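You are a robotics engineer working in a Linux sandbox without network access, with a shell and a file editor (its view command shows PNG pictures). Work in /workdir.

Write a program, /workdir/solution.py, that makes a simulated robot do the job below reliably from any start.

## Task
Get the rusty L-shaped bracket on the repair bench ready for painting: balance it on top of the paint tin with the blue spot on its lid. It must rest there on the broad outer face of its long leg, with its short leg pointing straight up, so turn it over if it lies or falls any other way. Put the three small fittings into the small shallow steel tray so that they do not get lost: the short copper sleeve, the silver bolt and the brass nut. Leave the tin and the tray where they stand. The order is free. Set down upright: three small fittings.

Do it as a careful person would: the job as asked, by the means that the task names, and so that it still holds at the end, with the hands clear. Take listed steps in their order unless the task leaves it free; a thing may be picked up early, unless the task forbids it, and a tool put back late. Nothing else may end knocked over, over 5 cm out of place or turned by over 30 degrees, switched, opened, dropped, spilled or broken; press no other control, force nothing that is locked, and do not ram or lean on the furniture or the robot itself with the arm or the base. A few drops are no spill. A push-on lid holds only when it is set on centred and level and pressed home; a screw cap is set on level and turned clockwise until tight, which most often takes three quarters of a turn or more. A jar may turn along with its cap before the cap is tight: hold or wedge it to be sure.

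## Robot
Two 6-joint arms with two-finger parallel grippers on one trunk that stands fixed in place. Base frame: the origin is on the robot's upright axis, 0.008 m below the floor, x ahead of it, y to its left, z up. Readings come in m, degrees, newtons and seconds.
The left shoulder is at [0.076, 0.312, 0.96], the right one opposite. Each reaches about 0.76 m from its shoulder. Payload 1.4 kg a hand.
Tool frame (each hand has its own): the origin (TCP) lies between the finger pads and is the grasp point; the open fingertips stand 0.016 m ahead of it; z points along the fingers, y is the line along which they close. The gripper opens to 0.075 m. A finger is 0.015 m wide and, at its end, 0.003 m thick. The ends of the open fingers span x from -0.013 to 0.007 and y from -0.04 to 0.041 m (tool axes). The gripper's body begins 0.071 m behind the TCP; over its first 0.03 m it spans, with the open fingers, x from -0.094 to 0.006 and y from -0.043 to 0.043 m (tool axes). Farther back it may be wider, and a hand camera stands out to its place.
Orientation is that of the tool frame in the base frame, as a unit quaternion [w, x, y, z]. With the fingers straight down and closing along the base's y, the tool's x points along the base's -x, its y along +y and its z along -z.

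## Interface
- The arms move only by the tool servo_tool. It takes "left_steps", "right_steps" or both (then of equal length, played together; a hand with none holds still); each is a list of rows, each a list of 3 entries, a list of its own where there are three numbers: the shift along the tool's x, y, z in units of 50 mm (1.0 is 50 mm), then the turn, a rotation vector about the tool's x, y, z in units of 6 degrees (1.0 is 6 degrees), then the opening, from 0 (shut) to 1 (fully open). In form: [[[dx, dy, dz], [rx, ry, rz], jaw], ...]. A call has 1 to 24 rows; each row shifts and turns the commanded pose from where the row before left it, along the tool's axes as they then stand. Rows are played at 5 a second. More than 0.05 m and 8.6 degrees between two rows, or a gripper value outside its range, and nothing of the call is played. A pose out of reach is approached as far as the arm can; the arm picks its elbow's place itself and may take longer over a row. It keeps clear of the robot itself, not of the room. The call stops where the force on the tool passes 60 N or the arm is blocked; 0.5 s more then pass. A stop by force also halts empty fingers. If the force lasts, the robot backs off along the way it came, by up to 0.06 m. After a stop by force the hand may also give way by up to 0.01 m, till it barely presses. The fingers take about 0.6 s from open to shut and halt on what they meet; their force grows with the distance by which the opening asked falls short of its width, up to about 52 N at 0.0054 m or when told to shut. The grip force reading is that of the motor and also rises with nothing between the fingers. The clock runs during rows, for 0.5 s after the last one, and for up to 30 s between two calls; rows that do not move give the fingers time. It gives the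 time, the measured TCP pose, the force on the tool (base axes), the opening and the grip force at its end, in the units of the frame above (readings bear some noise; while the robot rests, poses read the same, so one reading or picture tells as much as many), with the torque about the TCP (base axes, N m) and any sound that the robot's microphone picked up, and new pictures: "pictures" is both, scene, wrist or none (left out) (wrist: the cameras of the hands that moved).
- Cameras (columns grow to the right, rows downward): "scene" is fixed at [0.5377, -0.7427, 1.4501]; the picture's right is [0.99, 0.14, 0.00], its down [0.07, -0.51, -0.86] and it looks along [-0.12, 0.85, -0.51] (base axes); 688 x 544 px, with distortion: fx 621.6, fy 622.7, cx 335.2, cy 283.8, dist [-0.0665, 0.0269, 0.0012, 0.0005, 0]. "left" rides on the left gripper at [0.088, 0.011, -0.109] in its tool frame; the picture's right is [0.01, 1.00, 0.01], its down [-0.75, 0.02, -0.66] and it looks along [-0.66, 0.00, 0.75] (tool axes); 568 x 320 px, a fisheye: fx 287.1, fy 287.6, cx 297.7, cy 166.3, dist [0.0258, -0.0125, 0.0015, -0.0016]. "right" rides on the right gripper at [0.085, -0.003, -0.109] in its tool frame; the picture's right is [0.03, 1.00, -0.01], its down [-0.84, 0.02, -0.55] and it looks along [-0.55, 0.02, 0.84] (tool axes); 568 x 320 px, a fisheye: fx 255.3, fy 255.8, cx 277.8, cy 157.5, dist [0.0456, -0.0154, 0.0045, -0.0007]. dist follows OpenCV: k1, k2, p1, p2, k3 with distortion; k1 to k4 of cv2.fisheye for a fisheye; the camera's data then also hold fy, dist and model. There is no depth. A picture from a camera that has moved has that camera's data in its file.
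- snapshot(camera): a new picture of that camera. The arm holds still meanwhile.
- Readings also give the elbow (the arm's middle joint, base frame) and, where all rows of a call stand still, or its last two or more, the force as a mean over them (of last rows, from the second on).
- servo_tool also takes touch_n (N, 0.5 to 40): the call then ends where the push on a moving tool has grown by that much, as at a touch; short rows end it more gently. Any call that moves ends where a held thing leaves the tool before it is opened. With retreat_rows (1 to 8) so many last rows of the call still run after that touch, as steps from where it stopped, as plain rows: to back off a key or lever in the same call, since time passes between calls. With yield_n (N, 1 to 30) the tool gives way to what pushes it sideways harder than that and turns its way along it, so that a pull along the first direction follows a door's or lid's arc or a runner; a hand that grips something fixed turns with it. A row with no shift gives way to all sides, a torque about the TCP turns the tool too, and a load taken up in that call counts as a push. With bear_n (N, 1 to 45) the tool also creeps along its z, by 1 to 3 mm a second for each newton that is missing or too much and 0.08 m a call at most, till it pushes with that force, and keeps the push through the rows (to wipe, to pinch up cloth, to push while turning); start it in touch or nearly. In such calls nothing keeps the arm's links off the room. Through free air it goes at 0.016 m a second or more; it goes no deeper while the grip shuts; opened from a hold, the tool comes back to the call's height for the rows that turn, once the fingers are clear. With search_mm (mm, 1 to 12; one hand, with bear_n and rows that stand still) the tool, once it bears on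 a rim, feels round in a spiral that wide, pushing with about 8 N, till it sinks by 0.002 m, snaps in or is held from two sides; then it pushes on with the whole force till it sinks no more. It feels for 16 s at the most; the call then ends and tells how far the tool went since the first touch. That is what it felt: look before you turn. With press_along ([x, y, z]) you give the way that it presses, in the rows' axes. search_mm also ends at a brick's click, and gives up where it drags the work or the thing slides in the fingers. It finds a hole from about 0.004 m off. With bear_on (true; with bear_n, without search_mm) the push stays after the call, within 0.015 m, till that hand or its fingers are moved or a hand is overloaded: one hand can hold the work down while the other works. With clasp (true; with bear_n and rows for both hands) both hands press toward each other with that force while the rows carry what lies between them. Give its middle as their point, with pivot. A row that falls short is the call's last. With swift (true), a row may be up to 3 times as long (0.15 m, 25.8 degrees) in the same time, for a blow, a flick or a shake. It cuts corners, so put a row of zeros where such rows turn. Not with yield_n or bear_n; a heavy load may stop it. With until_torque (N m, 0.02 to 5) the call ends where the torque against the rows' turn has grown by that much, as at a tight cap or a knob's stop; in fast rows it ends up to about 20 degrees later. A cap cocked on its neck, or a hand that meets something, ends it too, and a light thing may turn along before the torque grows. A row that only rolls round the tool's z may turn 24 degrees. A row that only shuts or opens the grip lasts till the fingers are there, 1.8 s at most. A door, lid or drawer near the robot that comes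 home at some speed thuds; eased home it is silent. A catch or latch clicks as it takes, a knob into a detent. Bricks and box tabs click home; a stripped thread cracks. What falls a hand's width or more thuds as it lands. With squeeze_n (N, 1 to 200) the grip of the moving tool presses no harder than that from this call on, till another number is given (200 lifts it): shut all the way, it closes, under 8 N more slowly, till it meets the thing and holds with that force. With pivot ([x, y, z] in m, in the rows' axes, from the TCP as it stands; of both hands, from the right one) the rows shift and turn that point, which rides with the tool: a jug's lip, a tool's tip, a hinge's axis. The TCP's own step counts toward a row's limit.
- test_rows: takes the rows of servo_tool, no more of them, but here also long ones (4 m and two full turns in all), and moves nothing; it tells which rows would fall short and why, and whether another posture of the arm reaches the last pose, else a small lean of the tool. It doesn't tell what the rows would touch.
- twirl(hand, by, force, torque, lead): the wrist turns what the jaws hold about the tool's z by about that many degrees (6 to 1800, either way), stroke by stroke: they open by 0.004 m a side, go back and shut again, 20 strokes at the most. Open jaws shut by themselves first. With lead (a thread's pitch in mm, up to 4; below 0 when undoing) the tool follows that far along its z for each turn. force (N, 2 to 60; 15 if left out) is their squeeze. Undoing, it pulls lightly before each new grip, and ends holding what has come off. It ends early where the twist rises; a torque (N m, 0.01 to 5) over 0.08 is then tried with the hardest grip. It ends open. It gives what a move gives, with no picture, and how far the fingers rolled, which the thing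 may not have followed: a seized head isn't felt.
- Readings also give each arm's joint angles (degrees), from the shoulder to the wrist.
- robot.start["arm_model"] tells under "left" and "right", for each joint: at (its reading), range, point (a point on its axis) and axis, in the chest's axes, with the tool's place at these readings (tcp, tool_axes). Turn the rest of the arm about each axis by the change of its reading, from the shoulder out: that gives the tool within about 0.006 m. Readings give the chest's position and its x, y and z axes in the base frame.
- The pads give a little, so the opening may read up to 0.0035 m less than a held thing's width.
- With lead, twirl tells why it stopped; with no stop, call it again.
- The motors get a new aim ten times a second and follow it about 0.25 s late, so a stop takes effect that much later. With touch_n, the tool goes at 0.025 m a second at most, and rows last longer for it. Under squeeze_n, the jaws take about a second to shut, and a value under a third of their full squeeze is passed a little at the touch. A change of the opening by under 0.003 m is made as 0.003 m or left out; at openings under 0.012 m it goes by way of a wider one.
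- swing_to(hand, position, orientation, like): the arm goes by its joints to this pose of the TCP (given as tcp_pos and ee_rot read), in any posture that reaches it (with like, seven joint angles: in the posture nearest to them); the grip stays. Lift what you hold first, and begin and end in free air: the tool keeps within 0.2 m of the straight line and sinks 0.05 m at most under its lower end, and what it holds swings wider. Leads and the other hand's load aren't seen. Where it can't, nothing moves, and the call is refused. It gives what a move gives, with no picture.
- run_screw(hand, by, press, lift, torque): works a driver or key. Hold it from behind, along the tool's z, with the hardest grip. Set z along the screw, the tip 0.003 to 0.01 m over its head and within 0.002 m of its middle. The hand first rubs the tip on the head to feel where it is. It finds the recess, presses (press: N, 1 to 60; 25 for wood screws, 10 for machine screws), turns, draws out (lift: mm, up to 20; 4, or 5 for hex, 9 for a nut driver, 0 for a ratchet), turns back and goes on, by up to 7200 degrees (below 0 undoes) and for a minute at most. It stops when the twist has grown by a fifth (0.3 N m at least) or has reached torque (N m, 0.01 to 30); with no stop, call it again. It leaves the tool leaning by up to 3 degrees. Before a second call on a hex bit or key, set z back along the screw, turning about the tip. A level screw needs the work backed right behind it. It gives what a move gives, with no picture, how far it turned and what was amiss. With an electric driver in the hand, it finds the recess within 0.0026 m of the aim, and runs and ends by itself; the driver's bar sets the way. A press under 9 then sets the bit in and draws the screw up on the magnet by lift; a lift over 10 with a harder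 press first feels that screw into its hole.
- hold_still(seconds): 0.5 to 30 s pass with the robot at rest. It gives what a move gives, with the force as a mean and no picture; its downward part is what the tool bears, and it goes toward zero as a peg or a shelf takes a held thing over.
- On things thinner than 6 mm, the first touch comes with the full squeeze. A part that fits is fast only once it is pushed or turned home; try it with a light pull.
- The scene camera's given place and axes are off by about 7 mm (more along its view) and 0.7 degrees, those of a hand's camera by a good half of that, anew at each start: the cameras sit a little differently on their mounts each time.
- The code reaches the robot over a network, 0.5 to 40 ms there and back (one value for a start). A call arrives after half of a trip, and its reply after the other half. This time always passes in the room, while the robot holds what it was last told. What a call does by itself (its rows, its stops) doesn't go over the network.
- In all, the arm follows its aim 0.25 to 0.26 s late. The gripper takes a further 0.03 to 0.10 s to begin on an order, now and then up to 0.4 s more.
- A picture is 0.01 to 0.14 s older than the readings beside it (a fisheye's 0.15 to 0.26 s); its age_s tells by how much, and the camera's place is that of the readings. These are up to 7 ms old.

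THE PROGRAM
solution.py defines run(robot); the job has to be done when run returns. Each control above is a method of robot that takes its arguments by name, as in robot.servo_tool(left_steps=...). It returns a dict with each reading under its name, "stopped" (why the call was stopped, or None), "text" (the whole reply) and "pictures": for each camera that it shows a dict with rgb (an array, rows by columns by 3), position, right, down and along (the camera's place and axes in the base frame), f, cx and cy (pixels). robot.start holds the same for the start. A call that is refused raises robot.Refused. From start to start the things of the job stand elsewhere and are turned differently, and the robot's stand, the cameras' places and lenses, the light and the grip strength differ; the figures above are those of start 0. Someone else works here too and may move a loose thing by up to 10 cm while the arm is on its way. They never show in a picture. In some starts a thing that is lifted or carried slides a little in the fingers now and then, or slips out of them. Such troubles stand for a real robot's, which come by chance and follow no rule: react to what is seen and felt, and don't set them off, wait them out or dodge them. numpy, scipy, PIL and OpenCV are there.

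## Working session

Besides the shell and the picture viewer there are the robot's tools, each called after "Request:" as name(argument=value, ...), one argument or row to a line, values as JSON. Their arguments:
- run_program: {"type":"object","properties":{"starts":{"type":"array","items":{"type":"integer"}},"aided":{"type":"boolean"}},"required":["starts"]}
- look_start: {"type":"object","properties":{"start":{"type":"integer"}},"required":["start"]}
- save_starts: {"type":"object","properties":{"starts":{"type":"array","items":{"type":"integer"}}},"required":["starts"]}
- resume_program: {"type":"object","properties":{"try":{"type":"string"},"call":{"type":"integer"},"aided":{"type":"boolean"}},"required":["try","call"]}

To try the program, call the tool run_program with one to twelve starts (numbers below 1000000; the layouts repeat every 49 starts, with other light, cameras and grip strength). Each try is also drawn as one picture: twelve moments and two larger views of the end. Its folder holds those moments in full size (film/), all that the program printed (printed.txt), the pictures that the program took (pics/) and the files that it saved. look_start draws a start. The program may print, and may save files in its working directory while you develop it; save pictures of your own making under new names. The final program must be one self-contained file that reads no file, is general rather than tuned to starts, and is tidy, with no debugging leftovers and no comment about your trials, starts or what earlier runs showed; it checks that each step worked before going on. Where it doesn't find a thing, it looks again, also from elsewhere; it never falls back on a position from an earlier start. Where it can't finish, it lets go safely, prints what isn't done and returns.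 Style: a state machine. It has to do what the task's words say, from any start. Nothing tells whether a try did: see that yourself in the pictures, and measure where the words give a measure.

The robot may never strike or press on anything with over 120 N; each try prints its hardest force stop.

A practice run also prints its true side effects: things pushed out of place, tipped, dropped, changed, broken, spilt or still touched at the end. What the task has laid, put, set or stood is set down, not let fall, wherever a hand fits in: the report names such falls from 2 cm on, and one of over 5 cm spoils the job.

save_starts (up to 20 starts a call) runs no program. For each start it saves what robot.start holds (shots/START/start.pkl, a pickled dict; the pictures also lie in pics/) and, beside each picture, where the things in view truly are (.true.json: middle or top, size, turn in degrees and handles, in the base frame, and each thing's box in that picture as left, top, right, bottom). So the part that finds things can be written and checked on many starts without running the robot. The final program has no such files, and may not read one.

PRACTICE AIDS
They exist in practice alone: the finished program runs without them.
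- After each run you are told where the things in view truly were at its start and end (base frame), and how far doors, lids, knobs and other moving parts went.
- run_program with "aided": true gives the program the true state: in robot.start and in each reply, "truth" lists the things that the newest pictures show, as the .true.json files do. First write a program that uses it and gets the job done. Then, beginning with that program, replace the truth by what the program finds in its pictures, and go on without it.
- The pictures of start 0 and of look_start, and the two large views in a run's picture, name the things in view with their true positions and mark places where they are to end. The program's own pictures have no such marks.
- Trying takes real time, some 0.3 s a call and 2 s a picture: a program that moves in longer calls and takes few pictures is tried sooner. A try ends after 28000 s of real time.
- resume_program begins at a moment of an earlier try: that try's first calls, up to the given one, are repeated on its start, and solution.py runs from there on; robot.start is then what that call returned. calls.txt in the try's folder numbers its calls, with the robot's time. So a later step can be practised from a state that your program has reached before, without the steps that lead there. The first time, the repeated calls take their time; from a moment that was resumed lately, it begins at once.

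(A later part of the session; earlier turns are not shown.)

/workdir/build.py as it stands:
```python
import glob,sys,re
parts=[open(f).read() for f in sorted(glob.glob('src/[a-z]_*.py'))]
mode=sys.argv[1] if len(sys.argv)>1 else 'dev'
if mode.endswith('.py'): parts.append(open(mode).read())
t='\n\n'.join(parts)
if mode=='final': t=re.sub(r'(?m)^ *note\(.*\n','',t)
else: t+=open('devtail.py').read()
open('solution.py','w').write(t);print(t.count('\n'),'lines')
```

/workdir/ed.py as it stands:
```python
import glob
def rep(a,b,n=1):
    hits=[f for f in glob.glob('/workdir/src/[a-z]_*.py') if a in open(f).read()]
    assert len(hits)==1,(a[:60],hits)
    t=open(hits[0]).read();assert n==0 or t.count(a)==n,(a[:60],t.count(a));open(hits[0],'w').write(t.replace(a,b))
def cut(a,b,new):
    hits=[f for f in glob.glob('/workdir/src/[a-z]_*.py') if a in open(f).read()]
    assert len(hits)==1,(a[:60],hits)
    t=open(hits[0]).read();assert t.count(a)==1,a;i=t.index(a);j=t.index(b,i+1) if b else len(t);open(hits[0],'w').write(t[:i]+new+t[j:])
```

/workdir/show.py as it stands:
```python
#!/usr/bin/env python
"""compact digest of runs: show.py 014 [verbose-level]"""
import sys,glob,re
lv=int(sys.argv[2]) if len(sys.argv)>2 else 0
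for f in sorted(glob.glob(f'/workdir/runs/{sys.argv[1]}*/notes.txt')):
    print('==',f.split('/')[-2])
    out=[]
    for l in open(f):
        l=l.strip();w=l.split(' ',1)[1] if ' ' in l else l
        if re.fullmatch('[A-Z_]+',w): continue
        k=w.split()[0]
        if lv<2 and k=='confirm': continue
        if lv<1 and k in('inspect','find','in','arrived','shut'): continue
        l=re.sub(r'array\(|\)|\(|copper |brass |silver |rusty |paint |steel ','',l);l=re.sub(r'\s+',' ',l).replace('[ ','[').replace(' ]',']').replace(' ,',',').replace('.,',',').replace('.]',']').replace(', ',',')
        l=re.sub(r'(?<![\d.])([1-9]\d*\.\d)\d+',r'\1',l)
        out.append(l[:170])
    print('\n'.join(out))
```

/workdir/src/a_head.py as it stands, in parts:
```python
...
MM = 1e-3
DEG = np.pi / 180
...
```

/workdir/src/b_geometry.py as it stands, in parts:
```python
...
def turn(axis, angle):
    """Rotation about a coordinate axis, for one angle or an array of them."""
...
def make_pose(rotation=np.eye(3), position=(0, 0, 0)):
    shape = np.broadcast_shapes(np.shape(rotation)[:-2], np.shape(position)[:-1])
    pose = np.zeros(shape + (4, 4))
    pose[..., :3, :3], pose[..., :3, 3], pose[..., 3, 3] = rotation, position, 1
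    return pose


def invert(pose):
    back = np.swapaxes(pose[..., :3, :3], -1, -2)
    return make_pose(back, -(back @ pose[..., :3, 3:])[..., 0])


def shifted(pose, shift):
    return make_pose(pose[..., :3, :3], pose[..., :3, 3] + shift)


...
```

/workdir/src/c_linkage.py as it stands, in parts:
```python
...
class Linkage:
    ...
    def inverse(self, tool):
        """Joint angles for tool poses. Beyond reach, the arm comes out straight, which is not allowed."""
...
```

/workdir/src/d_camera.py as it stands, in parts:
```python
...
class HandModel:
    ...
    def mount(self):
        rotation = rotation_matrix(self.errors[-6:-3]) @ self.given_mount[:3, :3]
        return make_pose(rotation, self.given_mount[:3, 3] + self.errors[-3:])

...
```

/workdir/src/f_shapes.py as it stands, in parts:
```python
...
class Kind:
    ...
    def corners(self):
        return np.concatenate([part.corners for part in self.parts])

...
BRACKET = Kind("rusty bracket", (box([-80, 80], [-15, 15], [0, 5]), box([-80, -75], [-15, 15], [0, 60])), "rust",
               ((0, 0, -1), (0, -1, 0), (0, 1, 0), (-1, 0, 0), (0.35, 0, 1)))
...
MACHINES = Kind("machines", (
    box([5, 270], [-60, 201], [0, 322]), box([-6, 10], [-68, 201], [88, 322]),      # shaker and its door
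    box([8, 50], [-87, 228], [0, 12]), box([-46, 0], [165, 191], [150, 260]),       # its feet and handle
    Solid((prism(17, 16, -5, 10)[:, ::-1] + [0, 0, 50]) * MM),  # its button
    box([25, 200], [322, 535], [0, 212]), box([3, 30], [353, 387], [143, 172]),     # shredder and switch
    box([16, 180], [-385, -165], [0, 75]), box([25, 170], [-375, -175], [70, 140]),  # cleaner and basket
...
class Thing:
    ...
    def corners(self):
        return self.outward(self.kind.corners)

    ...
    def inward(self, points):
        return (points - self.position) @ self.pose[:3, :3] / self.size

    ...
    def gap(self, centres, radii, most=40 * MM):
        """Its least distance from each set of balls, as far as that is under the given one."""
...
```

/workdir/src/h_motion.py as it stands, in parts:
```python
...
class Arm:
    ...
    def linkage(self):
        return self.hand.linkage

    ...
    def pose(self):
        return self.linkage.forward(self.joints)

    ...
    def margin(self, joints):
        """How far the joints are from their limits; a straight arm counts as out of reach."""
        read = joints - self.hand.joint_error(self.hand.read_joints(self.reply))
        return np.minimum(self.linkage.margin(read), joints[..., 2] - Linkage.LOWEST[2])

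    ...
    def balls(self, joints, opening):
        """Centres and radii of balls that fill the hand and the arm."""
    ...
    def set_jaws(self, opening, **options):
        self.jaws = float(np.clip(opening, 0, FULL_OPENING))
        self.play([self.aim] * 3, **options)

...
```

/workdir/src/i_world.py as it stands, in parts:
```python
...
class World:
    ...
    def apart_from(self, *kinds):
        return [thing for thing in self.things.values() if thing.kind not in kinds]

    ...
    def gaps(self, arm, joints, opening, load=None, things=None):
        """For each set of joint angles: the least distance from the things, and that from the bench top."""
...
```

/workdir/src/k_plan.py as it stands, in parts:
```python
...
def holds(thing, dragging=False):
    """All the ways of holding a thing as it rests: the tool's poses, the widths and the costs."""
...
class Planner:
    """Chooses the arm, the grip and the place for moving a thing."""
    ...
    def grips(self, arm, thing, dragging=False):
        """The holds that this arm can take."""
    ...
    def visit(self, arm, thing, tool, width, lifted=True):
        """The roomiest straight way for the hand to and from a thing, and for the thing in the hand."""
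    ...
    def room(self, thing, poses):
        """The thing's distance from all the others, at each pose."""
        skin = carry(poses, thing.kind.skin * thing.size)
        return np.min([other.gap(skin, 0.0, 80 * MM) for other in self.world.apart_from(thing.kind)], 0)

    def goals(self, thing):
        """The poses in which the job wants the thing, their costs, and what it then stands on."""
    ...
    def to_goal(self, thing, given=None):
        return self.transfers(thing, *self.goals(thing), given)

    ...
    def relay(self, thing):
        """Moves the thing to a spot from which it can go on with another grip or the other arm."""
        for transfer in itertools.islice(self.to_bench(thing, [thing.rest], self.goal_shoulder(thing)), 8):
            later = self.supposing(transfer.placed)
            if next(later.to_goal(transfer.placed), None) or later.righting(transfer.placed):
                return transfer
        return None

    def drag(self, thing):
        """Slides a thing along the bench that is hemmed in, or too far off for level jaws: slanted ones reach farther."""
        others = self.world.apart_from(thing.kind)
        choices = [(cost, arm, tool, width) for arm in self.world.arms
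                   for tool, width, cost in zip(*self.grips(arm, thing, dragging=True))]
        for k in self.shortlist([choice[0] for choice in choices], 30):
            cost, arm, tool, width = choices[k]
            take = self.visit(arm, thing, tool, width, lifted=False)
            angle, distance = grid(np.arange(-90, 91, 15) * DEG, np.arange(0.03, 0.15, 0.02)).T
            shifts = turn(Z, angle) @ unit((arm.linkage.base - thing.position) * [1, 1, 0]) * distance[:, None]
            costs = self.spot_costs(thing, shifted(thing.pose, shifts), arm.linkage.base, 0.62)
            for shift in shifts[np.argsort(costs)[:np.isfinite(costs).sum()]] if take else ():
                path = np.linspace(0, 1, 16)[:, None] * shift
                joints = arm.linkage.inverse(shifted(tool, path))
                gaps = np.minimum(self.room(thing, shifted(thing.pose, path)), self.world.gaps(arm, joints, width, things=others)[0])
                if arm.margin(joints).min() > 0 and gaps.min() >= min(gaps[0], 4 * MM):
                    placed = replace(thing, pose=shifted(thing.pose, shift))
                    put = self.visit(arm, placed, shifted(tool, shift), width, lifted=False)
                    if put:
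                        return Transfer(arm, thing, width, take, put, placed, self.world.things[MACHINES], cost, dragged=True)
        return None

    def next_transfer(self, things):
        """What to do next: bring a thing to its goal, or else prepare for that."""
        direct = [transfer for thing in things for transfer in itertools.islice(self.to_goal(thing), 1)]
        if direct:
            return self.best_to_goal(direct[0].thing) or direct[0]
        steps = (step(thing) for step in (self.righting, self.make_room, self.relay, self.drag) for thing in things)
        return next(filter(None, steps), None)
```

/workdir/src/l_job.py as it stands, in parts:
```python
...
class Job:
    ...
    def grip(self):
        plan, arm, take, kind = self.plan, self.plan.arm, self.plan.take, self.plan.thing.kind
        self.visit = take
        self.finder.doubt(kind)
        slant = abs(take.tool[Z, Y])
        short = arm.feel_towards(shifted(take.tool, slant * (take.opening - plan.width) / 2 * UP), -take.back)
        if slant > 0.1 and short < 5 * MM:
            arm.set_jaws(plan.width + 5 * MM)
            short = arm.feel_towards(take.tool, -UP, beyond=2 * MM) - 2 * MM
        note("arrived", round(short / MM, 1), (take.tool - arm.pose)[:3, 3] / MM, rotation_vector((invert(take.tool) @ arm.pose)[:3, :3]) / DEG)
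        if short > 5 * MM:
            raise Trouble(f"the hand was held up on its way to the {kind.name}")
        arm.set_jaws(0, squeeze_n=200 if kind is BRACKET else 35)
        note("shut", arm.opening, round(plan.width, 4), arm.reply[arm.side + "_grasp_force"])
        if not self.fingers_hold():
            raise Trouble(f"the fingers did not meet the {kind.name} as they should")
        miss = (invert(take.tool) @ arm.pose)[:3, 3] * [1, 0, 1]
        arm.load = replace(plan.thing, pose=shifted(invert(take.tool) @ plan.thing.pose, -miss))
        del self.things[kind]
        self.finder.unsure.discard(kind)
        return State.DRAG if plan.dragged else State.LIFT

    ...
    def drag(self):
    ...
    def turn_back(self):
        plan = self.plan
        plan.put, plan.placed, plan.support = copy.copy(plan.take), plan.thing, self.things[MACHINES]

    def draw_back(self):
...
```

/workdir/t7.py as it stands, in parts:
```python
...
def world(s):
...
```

View /workdir/v/a.png

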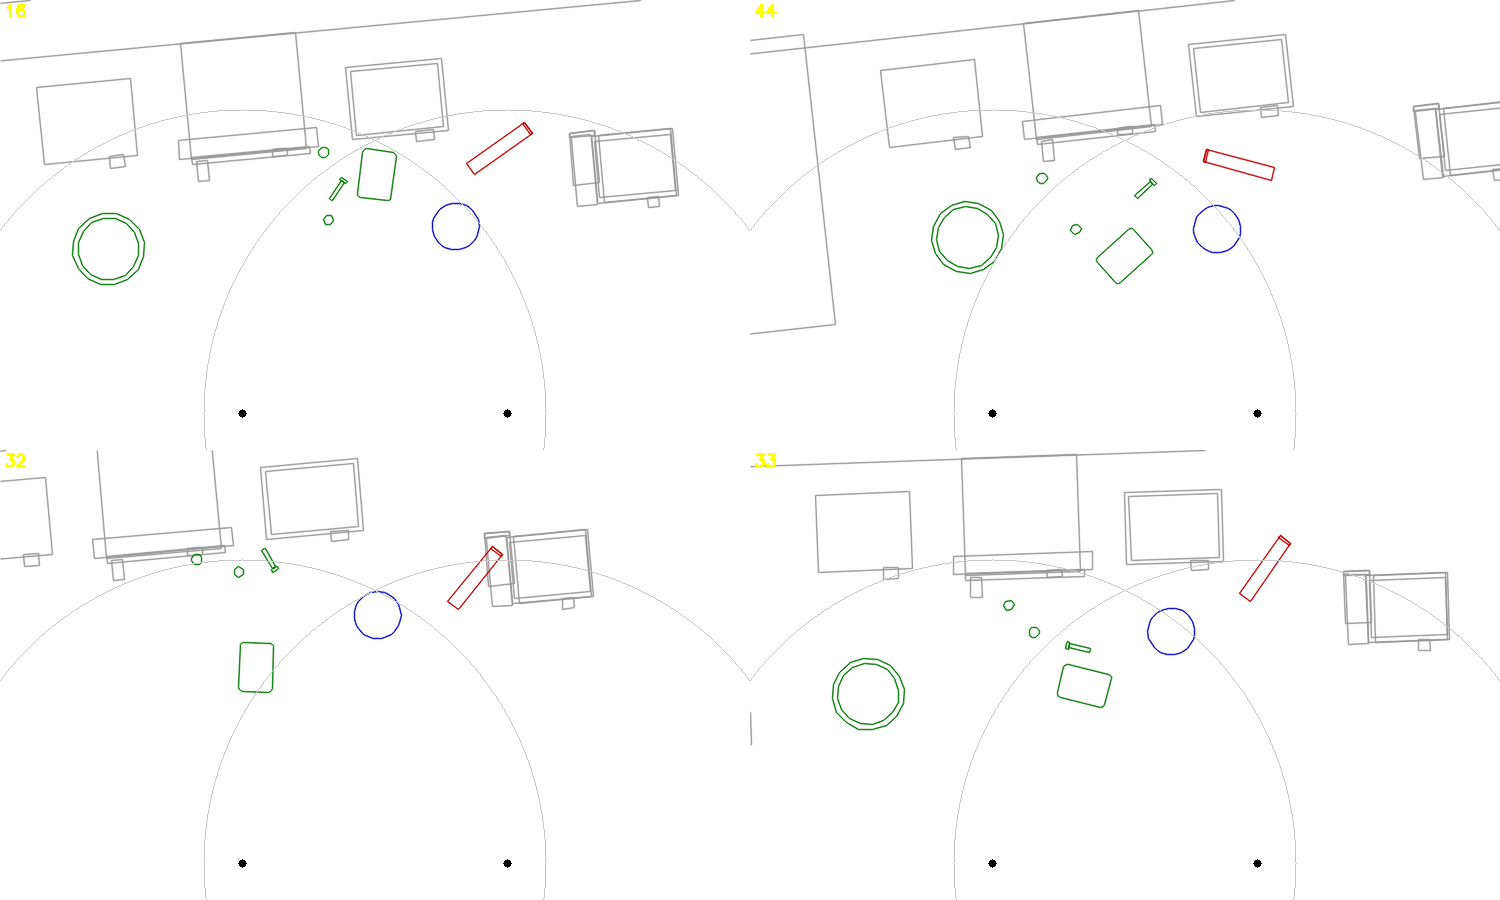

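```bash
cd /workdir && cat > t19.py <<'E'
from t7 import *
for s in map(int,sys.argv[1:]):
    W=world(s);P=Planner(W);b=W.things[BRACKET];a=W.arms[1]
    T,w,c=P.grips(a,b);print(s,'grips',len(c),Counter((w*1e3).round()),np.sort(c)[:5], 'h',W.height)
    for k in np.argsort(c)[:3]: print((a.linkage.inverse(T[k])/DEG).round(),P.visit(a,b,T[k],w[k]) is not None)
    g,gc,_=P.goals(b);print('goals',np.isfinite(gc).sum())
    print('direct',next(P.to_goal(b),None) is not None,'relay',P.relay(b) is not None,'drag',P.drag(b) is not None, 'room',P.room(b,b.pose[None]))
    T,w,c=P.grips(a,b,True);print('drag grips',len(c))
E
python t19.py 16 44
```

```text
16 grips 0 Counter() [] h 0.903
goals 288
direct False relay False drag False room [0.063]
drag grips 1
44 grips 0 Counter() [] h 0.899
goals 288
direct False relay False drag False room [0.075]
drag grips 0
```

```bash
cd /workdir && cat > t19b.py <<'E'
from t7 import *
for s in map(int,sys.argv[1:]):
    W=world(s);P=Planner(W);b=W.things[BRACKET]
    for a in W.arms:
        T,w,c=holds(b,True);q=a.linkage.inverse(T);ok=(a.margin(q)>0)&((T@a.hand.mount[:,3])[:,2]-W.height>.01);T,w,c,q=T[ok],w[ok],c[ok],q[ok]
        print(s,a.side,len(q))
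        if not len(q): continue
        g,bl=W.gaps(a,q,w+.01,things=W.apart_from(BRACKET))
        for k in np.argsort(-np.minimum(g,bl+.005))[:6]:
            C,R=a.balls(q[k],w[k]+.01);d=np.array([[t.gap(C[i:i+1][None],R[i])[0] for i in range(len(R))] for t in W.apart_from(BRACKET)]);i,j=np.unravel_index(d.argmin(),d.shape)
            print((q[k]/DEG).round(),w[k],round(g[k]*1e3),round(bl[k]*1e3),W.apart_from(BRACKET)[i].kind.name,j-len(R),b.inward(T[k,:3,3])*1e3)
E
python t19b.py 16 44
```

```text
16 left 0
16 right 75
[13. 69. 20. 66. 47. 57.] 0.03 8 1 paint tin -25 [27.572 -0.    16.167]
[ 8. 66. 29. 37. 56. 36.] 0.03 12 -1 paint tin -10 [-64.915  -0.     54.21 ]
[ 8. 70. 21. 43. 54. 38.] 0.03 2 -3 paint tin -10 [-65.068   0.     46.524]
[16. 68. 19. 74. 45. 63.] 0.03 0 1 paint tin -26 [67.097 -0.    16.708]
[17. 63. 29. 68. 47. 63.] 0.03 -1 1 paint tin -26 [67.339 -0.    16.447]
[18. 61. 34. 64. 49. 63.] 0.03 -2 1 paint tin -26 [67.572 -0.    16.167]
44 left 0
44 right 181
[ -6.  71.  26.  67. -59. 108.] 0.03 21 1 machines -14 [-65.09    0.     54.567]
[ -3.  67.  26.  59. -67. -59.] 0.03 25 -1 paint tin -10 [-64.774  -0.     53.89 ]
[ -3.  70.  20.  63. -65. -60.] 0.03 20 -4 paint tin -9 [-64.915   0.     46.21 ]
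[ -6.  71.  29.  64. -59. 108.] 0.03 21 -7 machines -14 [-65.09    0.     46.567]
[ -6.  69.  35.  59. -63. 109.] 0.03 23 -8 machines -14 [-64.793   0.     53.934]
[ -6.  74.  23.  69. -55. 107.] 0.03 19 -8 machines -14 [-65.43   -0.     37.177]
```

```bash
cd /workdir && cat > te.py <<'E'
from ed import *
rep('''    def drag(self, thing):
        """Slides''','''    def swivel(self, thing):
        """Takes the bracket's short leg with the jaws askew, so that it swings round on the bench as they shut."""
        if thing.kind is not BRACKET or thing.rest > 0:
            return None
        hinge = make_pose(position=BRACKET.parts[1].corners.mean(0))
        choices = []
        for angle in np.array([-36, -24, -12, 12, 24, 36]) * DEG:
            poses = thing.pose @ hinge @ make_pose(turn(Z, np.linspace(0, angle, 10))) @ invert(hinge)
            room, turned = self.room(thing, poses), replace(thing, pose=poses[-1])
            transfer = room.min() >= min(room[0], 8 * MM) and (next(self.to_goal(turned), None) or self.relay(turned))
            take = transfer and transfer.width < 8 * MM and self.visit(transfer.arm, thing, transfer.take.tool, 20 * MM)
            if take:
                choices.append(replace(transfer, thing=thing, take=take, cost=transfer.cost + 4 * abs(angle)))
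        return min(choices, key=lambda choice: choice.cost, default=None)

    def drag(self, thing):
        """Slides''')
rep('self.make_room, self.relay, self.drag)','self.make_room, self.relay, self.swivel, self.drag)')
rep('''        arm.set_jaws(0, squeeze_n=200 if kind is BRACKET else 35)
''','''        for squeeze in (20, 200) if kind is BRACKET else (35,):
            arm.set_jaws(0, squeeze_n=squeeze)
''')
rep('''pose=shifted(invert(take.tool) @ plan.thing.pose, -miss))''','''pose=shifted(invert(plan.put.tool) @ plan.placed.pose, -miss))''')
rep('''        plan.put, plan.placed, plan.support = copy.copy(plan.take), plan.thing, self.things[MACHINES]
''','''        plan.put, plan.placed, plan.support = copy.copy(plan.take), plan.thing, self.things[MACHINES]
''')
rep('''        del self.things[kind]
        self.finder.unsure''','''        plan.thing = replace(plan.thing, pose=take.tool @ invert(plan.put.tool) @ plan.placed.pose)
        arm.load = replace(plan.thing, pose=shifted(invert(take.tool) @ plan.thing.pose, -miss))
        del self.things[kind]
        self.finder.unsure''')
rep('''        arm.load = replace(plan.thing, pose=shifted(invert(plan.put.tool) @ plan.placed.pose, -miss))
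''','')
E
python te.py && python build.py dev && python t7.py 16 44 32 33
```

```text
2107 lines
16 56s bol0L w9 p49 s8 o26/26 c8.3 | nut0R w22 p44 s0 o26/10 c4.9 | sle0L w23 p54 s0 o26/26 c3.5 | bra0R w5 p54 s0 o41/26 c2.3
44 55s bol0L w9 p44 s0 o26/26 c7.5 | nut0L w20 p32 s0 o26/10 c3.1 | sle0L w23 p44 s0 o26/16 c2.2 | bra0R w5 p50 s0 o41/26 c1.5
32 30s bol0L w9 p56 s-16 o26/16 c12.8 | nut0L w22 p50 s0 o26/10 c4.5 | sle0L w23 p58 s0 o26/16 c5.7 | DRAG bra0R w30 p50 s0 o26/16 c7.3 | STOP bra0R w30 p56 s0 o26/26 c8.6 | bra0R w5 p60 s0 o26/26 c0.9
33 48s bol0L w54 p40 s0 o21/10 c9.4 | nut0L w20 p40 s0 o26/16 c2.8 | sle0L w23 p32 s0 o26/10 c2.7 | DRAG bra0R w30 p52 s0 o26/26 c5.6 | bra0R w30 p62 s0 o26/26 c7.4
```

Request:
run_program(
  starts=[8,14,16,19,32,40],
  aided=true,
)

```text
start 8: the program ran to its end; ended at 494 s after 234 calls; force stops 0; side effects: none; picture: runs/016_start8/film.png
truly, at the start (base frame, m): rusty bracket middle [0.054, -0.798, 0.935], turned 82.0 degrees; bedroom paint tin middle [0.25, -0.752, 0.966], turned -142.0 degrees; large bolt middle [0.447, -0.631, 0.911], turned -157.0 degrees; drip tray top [0.276, -0.554, 0.909], turned 24.0 degrees; large brass nut middle [0.474, -0.345, 0.91], turned -95.0 degrees; large coupling middle [0.493, -0.596, 0.917], turned 89.0 degrees; drip tray middle [0.276, -0.554, 0.912], turned 24.0 degrees; expired card middle [0.649, -0.281, 0.958], turned -94.0 degrees; expired card middle [0.674, -0.282, 0.958], turned -94.0 degrees; card stand middle [0.689, -0.284, 0.92], turned -94.0 degrees; expired card middle [0.698, -0.284, 0.958], turned -94.0 degrees; expired card middle [0.729, -0.287, 0.958], turned -94.0 degrees
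truly, at the end (base frame, m): rusty bracket middle [0.246, -0.739, 1.057], turned 112.0 degrees; bedroom paint tin middle [0.25, -0.752, 0.966], turned -142.0 degrees; large bolt middle [0.253, -0.564, 0.915], turned 101.0 degrees; drip tray top [0.276, -0.554, 0.909], turned 24.0 degrees; large brass nut middle [0.284, -0.566, 0.914], turned -125.0 degrees; large coupling middle [0.289, -0.541, 0.921], turned 77.0 degrees; drip tray middle [0.276, -0.554, 0.912], turned 24.0 degrees; paint shaker door middle [0.51, -0.612, 1.11], turned to 0.0 degrees (shut 0.0, open 110.0); paint shaker start button middle [0.455, -0.662, 0.955], slid to -0.0 (shut 0.0, open 0.004); paint shaker clamp middle [0.586, -0.705, 1.185], slid to 0.0 (shut 0.0, open 0.036); expired card middle [0.649, -0.281, 0.958], turned -94.0 degrees; paint shaker cradle middle [0.622, -0.746, 1.068], turned to 0.0 degrees (shut -12.0, open 12.0)
truly, parts that move: paint shaker door turns from 0 (shut) to 110 (open) degrees: 0 at the start, 0 to 0 on the way, 0 at the end; paint shaker start button slides from 0 (shut) to 4 (open) mm: -0 at the start, -0 to -0 on the way, -0 at the end; paint shaker clamp slides from 0 (shut) to 36 (open) mm: 0 at the start, 0 to 0 on the way, 0 at the end; paint shaker cradle turns from -12 (shut) to 12 (open) degrees: 0 at the start, 0 to 0 on the way, 0 at the end; shredder switch turns from 0 (shut) to 50 (open) degrees: 0 at the start, 0 to 0 on the way, 0 at the end; ultrasonic cleaner start button slides from 0 (shut) to 4 (open) mm: -0 at the start, -0 to -0 on the way, -0 at the end; wire wheel turns from 0 (shut) to 360 (open) degrees: 0 at the start, 0 to 0 on the way, 0 at the end; wire wheel switch turns from 0 (shut) to 50 (open) degrees: -0 at the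 start, -0 to -0 on the way, -0 at the end
Done: the bracket rests on the tin and the fittings are in the tray.

start 14: the program ran to its end; ended at 597 s after 274 calls; force stops 0; side effects: none; picture: runs/016_start14/film.png
truly, at the start (base frame, m): rusty bracket middle [0.617, -0.153, 0.93], turned 51.0 degrees; bedroom paint tin middle [0.478, -0.011, 0.961], turned -115.0 degrees; large bolt middle [0.575, 0.076, 0.906], turned -112.0 degrees; drip tray top [0.476, 0.237, 0.904], turned 69.0 degrees; large brass nut middle [0.586, 0.303, 0.905], turned -113.0 degrees; large coupling middle [0.724, 0.198, 0.913], turned -143.0 degrees; drip tray middle [0.476, 0.237, 0.907], turned 69.0 degrees; expired card middle [0.561, 0.519, 0.953], turned -127.0 degrees; card stand middle [0.593, 0.495, 0.915], turned -127.0 degrees; expired card middle [0.581, 0.504, 0.953], turned -127.0 degrees; expired card middle [0.601, 0.49, 0.953], turned -127.0 degrees; expired card middle [0.625, 0.471, 0.953], turned -127.0 degrees; ultrasonic cleaner start button middle [0.718, -0.296, 0.94], slid to -0.0 (shut 0.0, open 0.004)
truly, at the end (base frame, m): rusty bracket middle [0.476, 0.005, 1.052], turned 103.0 degrees; bedroom paint tin middle [0.478, -0.011, 0.961], turned -115.0 degrees; large bolt middle [0.463, 0.246, 0.91], turned -109.0 degrees; drip tray top [0.476, 0.237, 0.904], turned 69.0 degrees; large brass nut middle [0.494, 0.24, 0.909], turned -111.0 degrees; large coupling middle [0.482, 0.209, 0.916], turned -114.0 degrees; expired card middle [0.561, 0.519, 0.953], turned -127.0 degrees; expired card middle [0.581, 0.504, 0.953], turned -127.0 degrees; expired card middle [0.601, 0.49, 0.953], turned -127.0 degrees; wire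 wheel middle [0.583, -0.644, 1.05], turned to 0.0 degrees (shut 0.0, open 360.0); drip tray middle [0.476, 0.237, 0.907], turned 69.0 degrees; card stand middle [0.593, 0.495, 0.915], turned -127.0 degrees; expired card middle [0.625, 0.471, 0.953], turned -127.0 degrees; wire wheel switch middle [0.488, -0.784, 0.945], turned to -0.0 degrees (shut 0.0, open 50.0)
truly, parts that move: ultrasonic cleaner start button slides from 0 (shut) to 4 (open) mm: -0 at the start, -0 to -0 on the way, -0 at the end; wire wheel turns from 0 (shut) to 360 (open) degrees: 0 at the start, 0 to 0 on the way, 0 at the end; wire wheel switch turns from 0 (shut) to 50 (open) degrees: -0 at the start, -0 to -0 on the way, -0 at the end; paint shaker door turns from 0 (shut) to 110 (open) degrees: 0 at the start, 0 to 0 on the way, 0 at the end; shredder switch turns from 0 (shut) to 50 (open) degrees: 0 at the start, 0 to 0 on the way, 0 at the end; paint shaker start button slides from 0 (shut) to 4 (open) mm: -0 at the start, -0 to -0 on the way, -0 at the end; paint shaker clamp slides from 0 (shut) to 36 (open) mm: 0 at the start, 0 to 0 on the way, 0 at the end; paint shaker cradle turns from -12 (shut) to 12 (open) degrees: 0 at the start, 0 to 0 on the way, 0 at the end
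APPROACH: the copper sleeve is not where it was
Done: the bracket rests on the tin and the fittings are in the tray.

start 16: the program ran to its end; ended at 639 s after 276 calls; force stops 0; side effects: none; picture: runs/016_start16/film.png
truly, at the start (base frame, m): rusty bracket middle [0.661, -0.282, 0.933], turned 125.0 degrees; bedroom paint tin middle [0.484, -0.183, 0.964], turned 80.0 degrees; large bolt middle [0.568, 0.085, 0.909], turned 146.0 degrees; drip tray top [0.601, -0.004, 0.907], turned 173.0 degrees; large brass nut middle [0.499, 0.105, 0.908], turned -5.0 degrees; large coupling middle [0.652, 0.116, 0.916], turned -94.0 degrees; expired card middle [0.411, 0.571, 0.956], turned -35.0 degrees; expired card middle [0.425, 0.591, 0.956], turned -35.0 degrees; expired card middle [0.438, 0.611, 0.956], turned -35.0 degrees; card stand middle [0.433, 0.604, 0.918], turned -35.0 degrees; expired card middle [0.456, 0.636, 0.956], turned -35.0 degrees; wire wheel middle [0.611, -0.478, 1.053], turned to 0.0 degrees (shut 0.0, open 360.0); wire wheel switch middle [0.538, -0.631, 0.948], turned to -0.0 degrees (shut 0.0, open 50.0); shredder switch middle [0.634, 0.585, 1.061], turned to 0.0 degrees (shut 0.0, open 50.0); drip tray middle [0.601, -0.004, 0.91], turned 173.0 degrees; ultrasonic cleaner start button middle [0.69, -0.113, 0.943], slid to -0.0 (shut 0.0, open 0.004)
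truly, at the end (base frame, m): rusty bracket middle [0.489, -0.168, 1.055], turned 94.0 degrees; bedroom paint tin middle [0.484, -0.183, 0.964], turned 80.0 degrees; large bolt middle [0.582, 0.002, 0.913], turned 113.0 degrees; drip tray top [0.604, -0.004, 0.907], turned 173.0 degrees; large brass nut middle [0.634, -0.01, 0.912], turned -35.0 degrees; large coupling middle [0.607, 0.004, 0.92], turned -101.0 degrees; expired card middle [0.411, 0.571, 0.956], turned -35.0 degrees; expired card middle [0.425, 0.591, 0.956], turned -35.0 degrees; expired card middle [0.438, 0.611, 0.956], turned -35.0 degrees; card stand middle [0.433, 0.604, 0.918], turned -35.0 degrees; expired card middle [0.456, 0.636, 0.956], turned -35.0 degrees; wire wheel middle [0.611, -0.478, 1.053], turned to 0.0 degrees (shut 0.0, open 360.0); wire wheel switch middle [0.538, -0.631, 0.948], turned to -0.0 degrees (shut 0.0, open 50.0); shredder switch middle [0.634, 0.585, 1.061], turned to 0.0 degrees (shut 0.0, open 50.0); paint shaker door middle [0.64, 0.288, 1.108], turned to 0.0 degrees (shut 0.0, open 110.0)
truly, parts that move: wire wheel turns from 0 (shut) to 360 (open) degrees: 0 at the start, 0 to 0 on the way, 0 at the end; wire wheel switch turns from 0 (shut) to 50 (open) degrees: -0 at the start, -0 to -0 on the way, -0 at the end; shredder switch turns from 0 (shut) to 50 (open) degrees: 0 at the start, 0 to 0 on the way, 0 at the end; ultrasonic cleaner start button slides from 0 (shut) to 4 (open) mm: -0 at the start, -0 to -0 on the way, -0 at the end; paint shaker door turns from 0 (shut) to 110 (open) degrees: 0 at the start, 0 to 0 on the way, 0 at the end; paint shaker start button slides from 0 (shut) to 4 (open) mm: -0 at the start, -0 to -0 on the way, -0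 at the end; paint shaker clamp slides from 0 (shut) to 36 (open) mm: 0 at the start, 0 to 0 on the way, 0 at the end; kale seed drawer slides from 0 (shut) to 120 (open) mm: 0 at the start, 0 to 0 on the way, 0 at the end
APPROACH: the silver bolt is not where it was
Done: the bracket rests on the tin and the fittings are in the tray.

start 19: the program ran to its end; ended at 599 s after 290 calls; force stops 0; side effects: none; picture: runs/016_start19/film.png
truly, at the start (base frame, m): rusty bracket middle [0.521, -0.243, 0.935], turned 48.0 degrees; bedroom paint tin middle [0.706, -0.078, 0.966], turned -25.0 degrees; large bolt middle [0.712, 0.009, 0.911], turned 6.0 degrees; drip tray top [0.534, 0.154, 0.909], turned -15.0 degrees; large brass nut middle [0.662, 0.136, 0.91], turned 86.0 degrees; large coupling middle [0.717, 0.115, 0.917], turned 106.0 degrees; drip tray middle [0.534, 0.154, 0.912], turned -15.0 degrees; card stand middle [0.591, 0.378, 0.92], turned -142.0 degrees; expired card middle [0.567, 0.409, 0.958], turned -142.0 degrees; expired card middle [0.582, 0.39, 0.958], turned -142.0 degrees; expired card middle [0.597, 0.37, 0.958], turned -142.0 degrees; expired card middle [0.616, 0.346, 0.958], turned -142.0 degrees
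truly, at the end (base frame, m): rusty bracket middle [0.71, -0.059, 1.057], turned 95.0 degrees; bedroom paint tin middle [0.706, -0.078, 0.966], turned -25.0 degrees; large bolt middle [0.555, 0.164, 0.915], turned 0.0 degrees; drip tray top [0.534, 0.154, 0.909], turned -15.0 degrees; large brass nut middle [0.563, 0.138, 0.914], turned 61.0 degrees; large coupling middle [0.505, 0.144, 0.921], turned 114.0 degrees; expired card middle [0.567, 0.409, 0.958], turned -142.0 degrees; expired card middle [0.582, 0.39, 0.958], turned -142.0 degrees; expired card middle [0.597, 0.37, 0.958], turned -142.0 degrees; expired card middle [0.616, 0.346, 0.958], turned -142.0 degrees; wire wheel middle [0.657, -0.695, 1.055], turned to 0.0 degrees (shut 0.0, open 360.0); drip tray middle [0.534, 0.154, 0.912], turned -15.0 degrees
truly, parts that move: wire wheel turns from 0 (shut) to 360 (open) degrees: 0 at the start, 0 to 0 on the way, 0 at the end; paint shaker door turns from 0 (shut) to 110 (open) degrees: 0 at the start, 0 to 0 on the way, 0 at the end; paint shaker start button slides from 0 (shut) to 4 (open) mm: -0 at the start, -0 to -0 on the way, -0 at the end; shredder switch turns from 0 (shut) to 50 (open) degrees: 0 at the start, 0 to 0 on the way, 0 at the end; paint shaker clamp slides from 0 (shut) to 36 (open) mm: 0 at the start, 0 to 0 on the way, 0 at the end; paint shaker cradle turns from -12 (shut) to 12 (open) degrees: 0 at the start, 0 to 0 on the way, 0 at the end; wire wheel switch turns from 0 (shut) to 50 (open) degrees: -0 at the start, -0 to -0 on the way, -0 at the end; ultrasonic cleaner start button slides from 0 (shut) to 4 (open) mm: -0 at the start, -0 to -0 on the way, -0 at the end
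Done: the bracket rests on the tin and the fittings are in the tray.

start 32: the program ran to its end; ended at 660 s after 332 calls; force stops 0; side effects: none; picture: runs/016_start32/film.png
truly, at the start (base frame, m): rusty bracket middle [0.707, -0.227, 0.926], turned 141.0 degrees; bedroom paint tin middle [0.623, -0.006, 0.957], turned 153.0 degrees; large bolt middle [0.748, 0.239, 0.902], turned 31.0 degrees; drip tray top [0.505, 0.269, 0.9], turned -2.0 degrees; large brass nut middle [0.721, 0.309, 0.901], turned 149.0 degrees; large coupling middle [0.749, 0.404, 0.908], turned 45.0 degrees; drip tray middle [0.505, 0.269, 0.903], turned -2.0 degrees; wire wheel switch middle [0.649, -0.437, 0.94], turned to -0.0 degrees (shut 0.0, open 50.0); wire wheel middle [0.723, -0.285, 1.046], turned to 0.0 degrees (shut 0.0, open 360.0)
truly, at the end (base frame, m): rusty bracket middle [0.621, 0.009, 1.048], turned 97.0 degrees; bedroom paint tin middle [0.623, -0.006, 0.957], turned 153.0 degrees; large bolt middle [0.542, 0.266, 0.906], turned 71.0 degrees; drip tray top [0.505, 0.269, 0.9], turned -2.0 degrees; large brass nut middle [0.521, 0.262, 0.904], turned 134.0 degrees; large coupling middle [0.487, 0.268, 0.912], turned 38.0 degrees; drip tray middle [0.505, 0.269, 0.903], turned -2.0 degrees; wire wheel switch middle [0.649, -0.437, 0.94], turned to -0.0 degrees (shut 0.0, open 50.0); expired card middle [0.521, 0.767, 0.949], turned -128.0 degrees; expired card middle [0.541, 0.752, 0.949], turned -128.0 degrees; expired card middle [0.502, 0.782, 0.949], turned -128.0 degrees; expired card middle [0.565, 0.733, 0.949], turned -128.0 degrees; card stand middle [0.534, 0.758, 0.911], turned -128.0 degrees
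truly, parts that move: wire wheel switch turns from 0 (shut) to 50 (open) degrees: -0 at the start, -0 to -0 on the way, -0 at the end; wire wheel turns from 0 (shut) to 360 (open) degrees: 0 at the start, 0 to 0 on the way, 0 at the end; paint shaker door turns from 0 (shut) to 110 (open) degrees: 0 at the start, 0 to 0 on the way, 0 at the end; shredder switch turns from 0 (shut) to 50 (open) degrees: 0 at the start, 0 to 0 on the way, 0 at the end; paint shaker start button slides from 0 (shut) to 4 (open) mm: -0 at the start, -0 to -0 on the way, -0 at the end; ultrasonic cleaner start button slides from 0 (shut) to 4 (open) mm: -0 at the start, -0 to -0 on the way, -0 at the end; paint shaker cradle turns from -12 (shut) to 12 (open) degrees: 0 at the start, 0 to 0 on the way, 0 at the end; cucumber seed drawer slides from 0 (shut) to 120 (open) mm: 0 at the start, 0 to 0 on the way, 0 at the end
Done: the bracket rests on the tin and the fittings are in the tray.

start 40: the program ran to its end; ended at 647 s after 273 calls; force stops 0; side effects: none; picture: runs/016_start40/film.png
truly, at the start (base frame, m): rusty bracket middle [0.644, -0.174, 0.939], turned -5.0 degrees; bedroom paint tin middle [0.738, -0.041, 0.97], turned 68.0 degrees; large bolt middle [0.771, 0.131, 0.915], turned 118.0 degrees; drip tray top [0.535, 0.196, 0.913], turned -94.0 degrees; large brass nut middle [0.517, 0.326, 0.914], turned -146.0 degrees; large coupling middle [0.796, 0.197, 0.921], turned 74.0 degrees; drip tray middle [0.535, 0.196, 0.916], turned -94.0 degrees; wire wheel switch middle [0.556, -0.624, 0.954], turned to -0.0 degrees (shut 0.0, open 50.0); wire wheel middle [0.654, -0.487, 1.059], turned to 0.0 degrees (shut 0.0, open 360.0); card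 stand middle [0.613, 0.68, 0.924], turned -124.0 degrees; paint shaker start button middle [0.812, 0.188, 0.959], slid to -0.0 (shut 0.0, open 0.004); expired card middle [0.646, 0.658, 0.962], turned -124.0 degrees; expired card middle [0.621, 0.675, 0.962], turned -124.0 degrees; expired card middle [0.6, 0.689, 0.962], turned -124.0 degrees; expired card middle [0.58, 0.703, 0.962], turned -124.0 degrees
truly, at the end (base frame, m): rusty bracket middle [0.733, -0.045, 1.061], turned 28.0 degrees; bedroom paint tin middle [0.738, -0.041, 0.97], turned 68.0 degrees; large bolt middle [0.543, 0.216, 0.919], turned -156.0 degrees; drip tray top [0.535, 0.196, 0.913], turned -94.0 degrees; large brass nut middle [0.549, 0.192, 0.917], turned -153.0 degrees; large coupling middle [0.796, 0.197, 0.921], turned 74.0 degrees; wire wheel switch middle [0.556, -0.624, 0.954], turned to -0.0 degrees (shut 0.0, open 50.0); wire wheel middle [0.654, -0.487, 1.059], turned to 0.0 degrees (shut 0.0, open 360.0); expired card middle [0.58, 0.703, 0.962], turned -124.0 degrees; drip tray middle [0.535, 0.196, 0.916], turned -94.0 degrees; expired card middle [0.6, 0.689, 0.962], turned -124.0 degrees; expired card middle [0.621, 0.675, 0.962], turned -124.0 degrees; card stand middle [0.613, 0.68, 0.924], turned -124.0 degrees; expired card middle [0.646, 0.658, 0.962], turned -124.0 degrees
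truly, parts that move: wire wheel switch turns from 0 (shut) to 50 (open) degrees: -0 at the start, -0 to -0 on the way, -0 at the end; wire wheel turns from 0 (shut) to 360 (open) degrees: 0 at the start, 0 to 0 on the way, 0 at the end; paint shaker start button slides from 0 (shut) to 4 (open) mm: -0 at the start, -0 to -0 on the way, -0 at the end; shredder switch turns from 0 (shut) to 50 (open) degrees: 0 at the start, 0 to 0 on the way, 0 at the end; paint shaker door turns from 0 (shut) to 110 (open) degrees: 0 at the start, 0 to 0 on the way, 0 at the end; paint shaker clamp slides from 0 (shut) to 36 (open) mm: 0 at the start, 0 to 0 on the way, 0 at the end; ultrasonic cleaner start button slides from 0 (shut) to 4 (open) mm: -0 at the start, -0 to -0 on the way, -0 at the end; paint shaker cradle turns from -12 (shut) to 12 (open) degrees: 0 at the start, 0 to 0 on the way, 0 at the end
APPROACH: the silver bolt is not where it was
APPROACH: the copper sleeve is not where it was
Not done: the copper sleeve does not rest upright in the steel tray.
```

```bash
cd /workdir && cp -r src bak/src_016 && python show.py 016 0 | cut -c1-150; python show.py 016_start40 2 | tail -32
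```

```text
== 016_start14
[71] plan bolt 0 tray left 17.5 w 53 [[-24,55,42,56,0,0],63,0.0,[-7,14,104,34,7,13],63,0.0]
[109] down -0.0 [-0.877 -0.514 0.044] [-1.4,-1.1,3.2]
[116] plan nut 0 tray left 2.4 w 21 [[2,45,59,50,11,22],47,0.0,[-7,21,95,36,7,13],37,0.0]
[152] down -0.1 [-1.9 0.547 0.131] [1.1,0.3,2.4]
[160] plan bracket 0 tin right 0.5 w 5 [[15,41,61,55,28,48],31,0.0,[28,28,55,62,9,13],31,0.0]
[179] replan True tin 0
[196] down 0.4 [-0.351 -1.1 -0.431] [6.3,3.4,3.5]
[204] plan sleeve 0 drag left 4.8 w 32 [[-18,63,45,15,-32,23],58,0.59,[-19,53,63,6,-32,23],58,0.59]
[212] TROUBLE the sleeve is not where it was
[228] plan sleeve 0 tray left 3.2 w 23 [[1,52,56,21,21,16],49,0.0,[-18,3,128,-3,-15,-11],49,0.0]
[260] down 0.6 [-1.2 0.455 -0.594] [0.2,-0.5,2.5]
[274] cpu 141
== 016_start16
[75] plan bolt 0 tray left 12.9 w 9 [[-21,31,89,13,11,10],35,0.0,[-23,56,42,51,39,46],19,0.0]
[94] replan True tray 0
[115] down -2.2 [-2.0 1.2 2.2] [9.1,-3.2,4.2]
[122] plan nut 0 tray left 5.8 w 21 [[-21,15,112,6,11,10],47,0.0,[-32,57,42,36,-20,-19],37,0.0]
[127] TROUBLE the bolt is not where it was
[131] plan nut 0 tray left 6.0 w 21 [[-35,26,94,30,-39,-48],47,0.0,[-33,57,42,36,-20,-19],37,0.0]
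[163] down 1.1 [-2.3 1.4 -1.1] [11.4,-8.2,2.2]
[170] plan sleeve 0 tray left 4.7 w 25 [[-26,51,54,31,-40,-34],51,0.0,[-38,54,48,38,-42,-38],51,0.0]
[212] down 0.6 [-1.4 0.368 -0.552] [5.8,-5.4,2.7]
[223] plan bracket 0 tin right 2.3 w 5 [[-7,51,54,22,-15,-11],46,0.0,[8,-3,103,26,2,2],31,0.0]
[259] down 1.6 [-3.2 -0.794 -1.6] [5.0,0.5,3.7]
[276] cpu 199
== 016_start19
[72] plan nut 0 tray left 8.4 w 22 [[-17,50,57,25,-9,-8],48,0.0,[-15,27,95,11,11,10],32,0.0]
[110] down -2.6 [-2.5 0.76 2.5] [4.5,-1.4,2.6]
[118] plan sleeve 0 tray left 7.1 w 22 [[-12,62,38,24,17,11],48,0.0,[-18,9,123,-10,4,2],48,0.0]
[150] down 1.0 [-0.818 0.544 -1.0] [2.8,0.5,2.3]
[158] plan bracket 0 tin right 3.1 w 5 [[21,0,132,-3,57,34],31,0.0,[17,40,54,17,12,4],31,0.0]
[200] down -1.0 [-0.646 -0.274 1.0] [7.4,2.4,3.6]
[208] plan bolt 0 drag left 4.2 w 15 [[-24,60,47,14,-4,-46],41,-0.59,[-32,33,96,-7,-11,-50],41,-0.59]
[240] plan bolt 0 tray left 4.9 w 9 [[-36,53,49,39,-28,-42],35,-0.14,[-17,23,100,11,-6,-17],19,-0.14]
[276] down 1.1 [-1.4 -0.045 -1.0] [0.4,-0.6,1.1]
[290] cpu 136
== 016_start32
[75] plan bolt 0 tray left 11.6 w 9 [[-10,69,28,32,-25,-38],35,-0.28,[-19,34,85,47,-54,-92],25,-0.28]
[110] down 0.5 [-1.7 0.551 -0.481] [1.2,-2.1,3.5]
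[117] plan nut 0 tray left 3.6 w 21 [[2,60,41,29,9,8],47,0.0,[1,13,117,3,20,18],37,0.0]
[154] down 0.5 [-1.8 0.081 -0.521] [-0.4,0.1,3.1]
[162] plan sleeve 0 tray left 4.6 w 22 [[9,64,38,20,3,2],48,0.0,[-5,1,135,-14,-2,-1],38,0.0]
[195] down 0.6 [-2.1 0.806 -0.586] [3.1,1.3,2.8]
[202] plan bracket 0 drag right 6.1 w 29 [[17,68,26,49,42,42],55,0.0,[27,39,78,34,48,54],55,0.0]
[224] plan bracket 0 machines right 7.9 w 29 [[18,48,60,33,44,41],55,0.0,[15,47,58,75,56,90],55,0.0]
[269] down 1.2 [-0.671 0.185 -1.2] [7.5,4.7,2.8]
[277] plan bracket 0 tin right 0.9 w 5 [[-6,13,117,-4,-17,-12],31,0.0,[26,41,48,37,16,11],31,0.0]
[318] down -0.3 [-0.293 -0.661 0.33] [5.8,3.5,3.2]
[332] cpu 137
== 016_start40
[74] plan nut 0 tray left 4.5 w 20 [[3,18,104,19,1,1],46,0.0,[-14,27,90,24,-6,-7],46,0.0]
[108] down -1.0 [-0.334 -0.382 0.976] [1.0,-2.0,4.3]
[116] plan bracket 0 tin right 10.2 w 29 [[20,19,109,-5,22,14],55,0.0,[17,46,38,36,-10,-6],55,0.0]
[156] down 1.3 [-0.027 -0.733 -1.3] [8.7,2.5,3.4]
[163] plan bolt 0 drag left 6.4 w 9 [[-14,71,33,13,13,62],35,0.74,[-14,48,77,-8,13,62],35,0.74]
[170] TROUBLE the bolt is not where it was
[189] plan bolt 0 drag left 4.9 w 9 [[-10,56,57,7,20,61],35,0.67,[3,44,79,1,31,69],35,0.67]
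[219] plan bolt 0 tray left 12.6 w 9 [[7,68,24,49,43,60],35,0.28,[-17,18,112,-3,-19,6],19,0.28]
[224] TROUBLE the sleeve is not where it was
[229] plan bolt 0 tray left 15.0 w 9 [[8,64,33,46,44,62],35,0.28,[-25,27,94,23,-46,-26],19,0.28]
[261] down 1.4 [-1.1 0.437 -1.4] [2.3,-1.6,2.5]
[273] cpu 154
== 016_start8
[70] plan nut 0 tray right 5.2 w 23 [[-4,7,120,9,6,6],49,0.0,[-51,-11,136,11,-6,-6],39,0.0]
[101] down 0.6 [-1.4 2.5 -0.561] [2.6,-2.0,3.9]
[108] plan sleeve 0 tray right 5.1 w 22 [[-31,26,95,12,11,10],38,0.0,[-40,-17,141,10,13,12],38,0.0]
[139] down 2.7 [-0.903 1.6 -2.7] [1.3,0.1,1.5]
[146] plan bolt 0 tray right 20.5 w 9 [[-52,28,95,22,-46,-65],35,-0.28,[-31,-8,137,15,46,26],19,-0.28]
[177] down 2.4 [-0.909 0.949 -2.4] [0.9,1.2,2.6]
[184] plan bracket 0 tin right 5.3 w 30 [[-89,35,79,19,6,5],56,0.0,[-66,32,56,45,1,1],56,0.0]
[222] down 0.9 [0.22 -0.728 -0.86] [2.1,-7.1,4.6]
[234] cpu 126
[189] plan bolt 0 drag left 4.9 w 9 [[-10,56,57,7,20,61],35,0.67,[3,44,79,1,31,69],35,0.67]
[195] confirm sleeve 0.72 0.79 0.94 [-2.6 1.4 0]
[195] confirm bolt 0.36 0.55 1.0 [3.1 -0.915 0]
[208] arrived -1.4 [-0.698 -0.066 -0.636] [-0.556 -0.387 0.951]
[209] shut 0.0068 0.0088 43.1
[219] confirm sleeve 0.77 0.79 1.0 [0.022 0.416 0]
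[219] inspect bolt [0.47,0,0.42,0,0.39,0,0.39,0] [1.0,0.98,[0.696,0.284,0.915],[5.6,0.526,0.166]]
[219] plan bolt 0 tray left 12.6 w 9 [[7,68,24,49,43,60],35,0.28,[-17,18,112,-3,-19,6],19,0.28]
[224] confirm sleeve 0.71 0.79 1.0 [-4.6 5.9 0]
[224] confirm bolt 0.34 0.47 1.0 [-0.954 -4.2 0]
[224] TROUBLE the sleeve is not where it was
[229] confirm bolt 0.43 0.47 1.0 [0.278 -2.0 0]
[229] inspect sleeve [0.81,0,0.81,0,0.81,0,0.8,0] [1.0,0.919,[0.796,0.19,0.92],[1.6,-1.1,0]]
[229] plan bolt 0 tray left 15.0 w 9 [[8,64,33,46,44,62],35,0.28,[-25,27,94,23,-46,-26],19,0.28]
[233] confirm sleeve 0.73 0.81 1.0 [-4.4 6.4 0]
[233] confirm bolt 0.41 0.47 1.0 [-3.3 6.5 0]
[241] arrived 0.2 [-0.188 -0.194 -2.1] [-0.14 -0.542 0.065]
[242] shut 0.0074 0.0086 33.5
[244] in hand bolt 0.12 0.46 0.53 [2.6 1.4 5.4] [2.9 2.8 1.5]
[249] in hand bolt 0.02 0.59 0.32 [1.3 0.669 0.972] [1.8 -5.7 1.4]
[249] confirm tray 0.69 0.74 1.0 [1.5 0.094 0]
[249] confirm nut 0.62 0.63 1.0 [0.449 0.47 0]
[261] down 1.4 [-1.1 0.437 -1.4] [2.3,-1.6,2.5]
[268] confirm tray 0.67 0.74 1.0 [-1.4 -1.0 0]
[268] confirm nut 0.62 0.63 1.0 [-0.738 -0.57 0]
[268] inspect bolt [0.52,0,0.52,0,0.47,0,0.47,0] [1.0,0.99,[0.544,0.215,0.918],[4.8,0.78,0]]
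[270] confirm tin 0.78 0.77 0.78 [-1.1 -0.776 0]
[270] confirm bracket 0.69 0.64 1.0 [-3.1 0.425 0]
[272] confirm tray 0.86 0.74 1.0 [-0.994 0.382 0]
[272] confirm nut 0.63 0.63 1.0 [0.264 -0.315 0]
[272] confirm bolt 0.66 0.52 0.97 [0.067 -0.515 0]
[273] cpu 154
```

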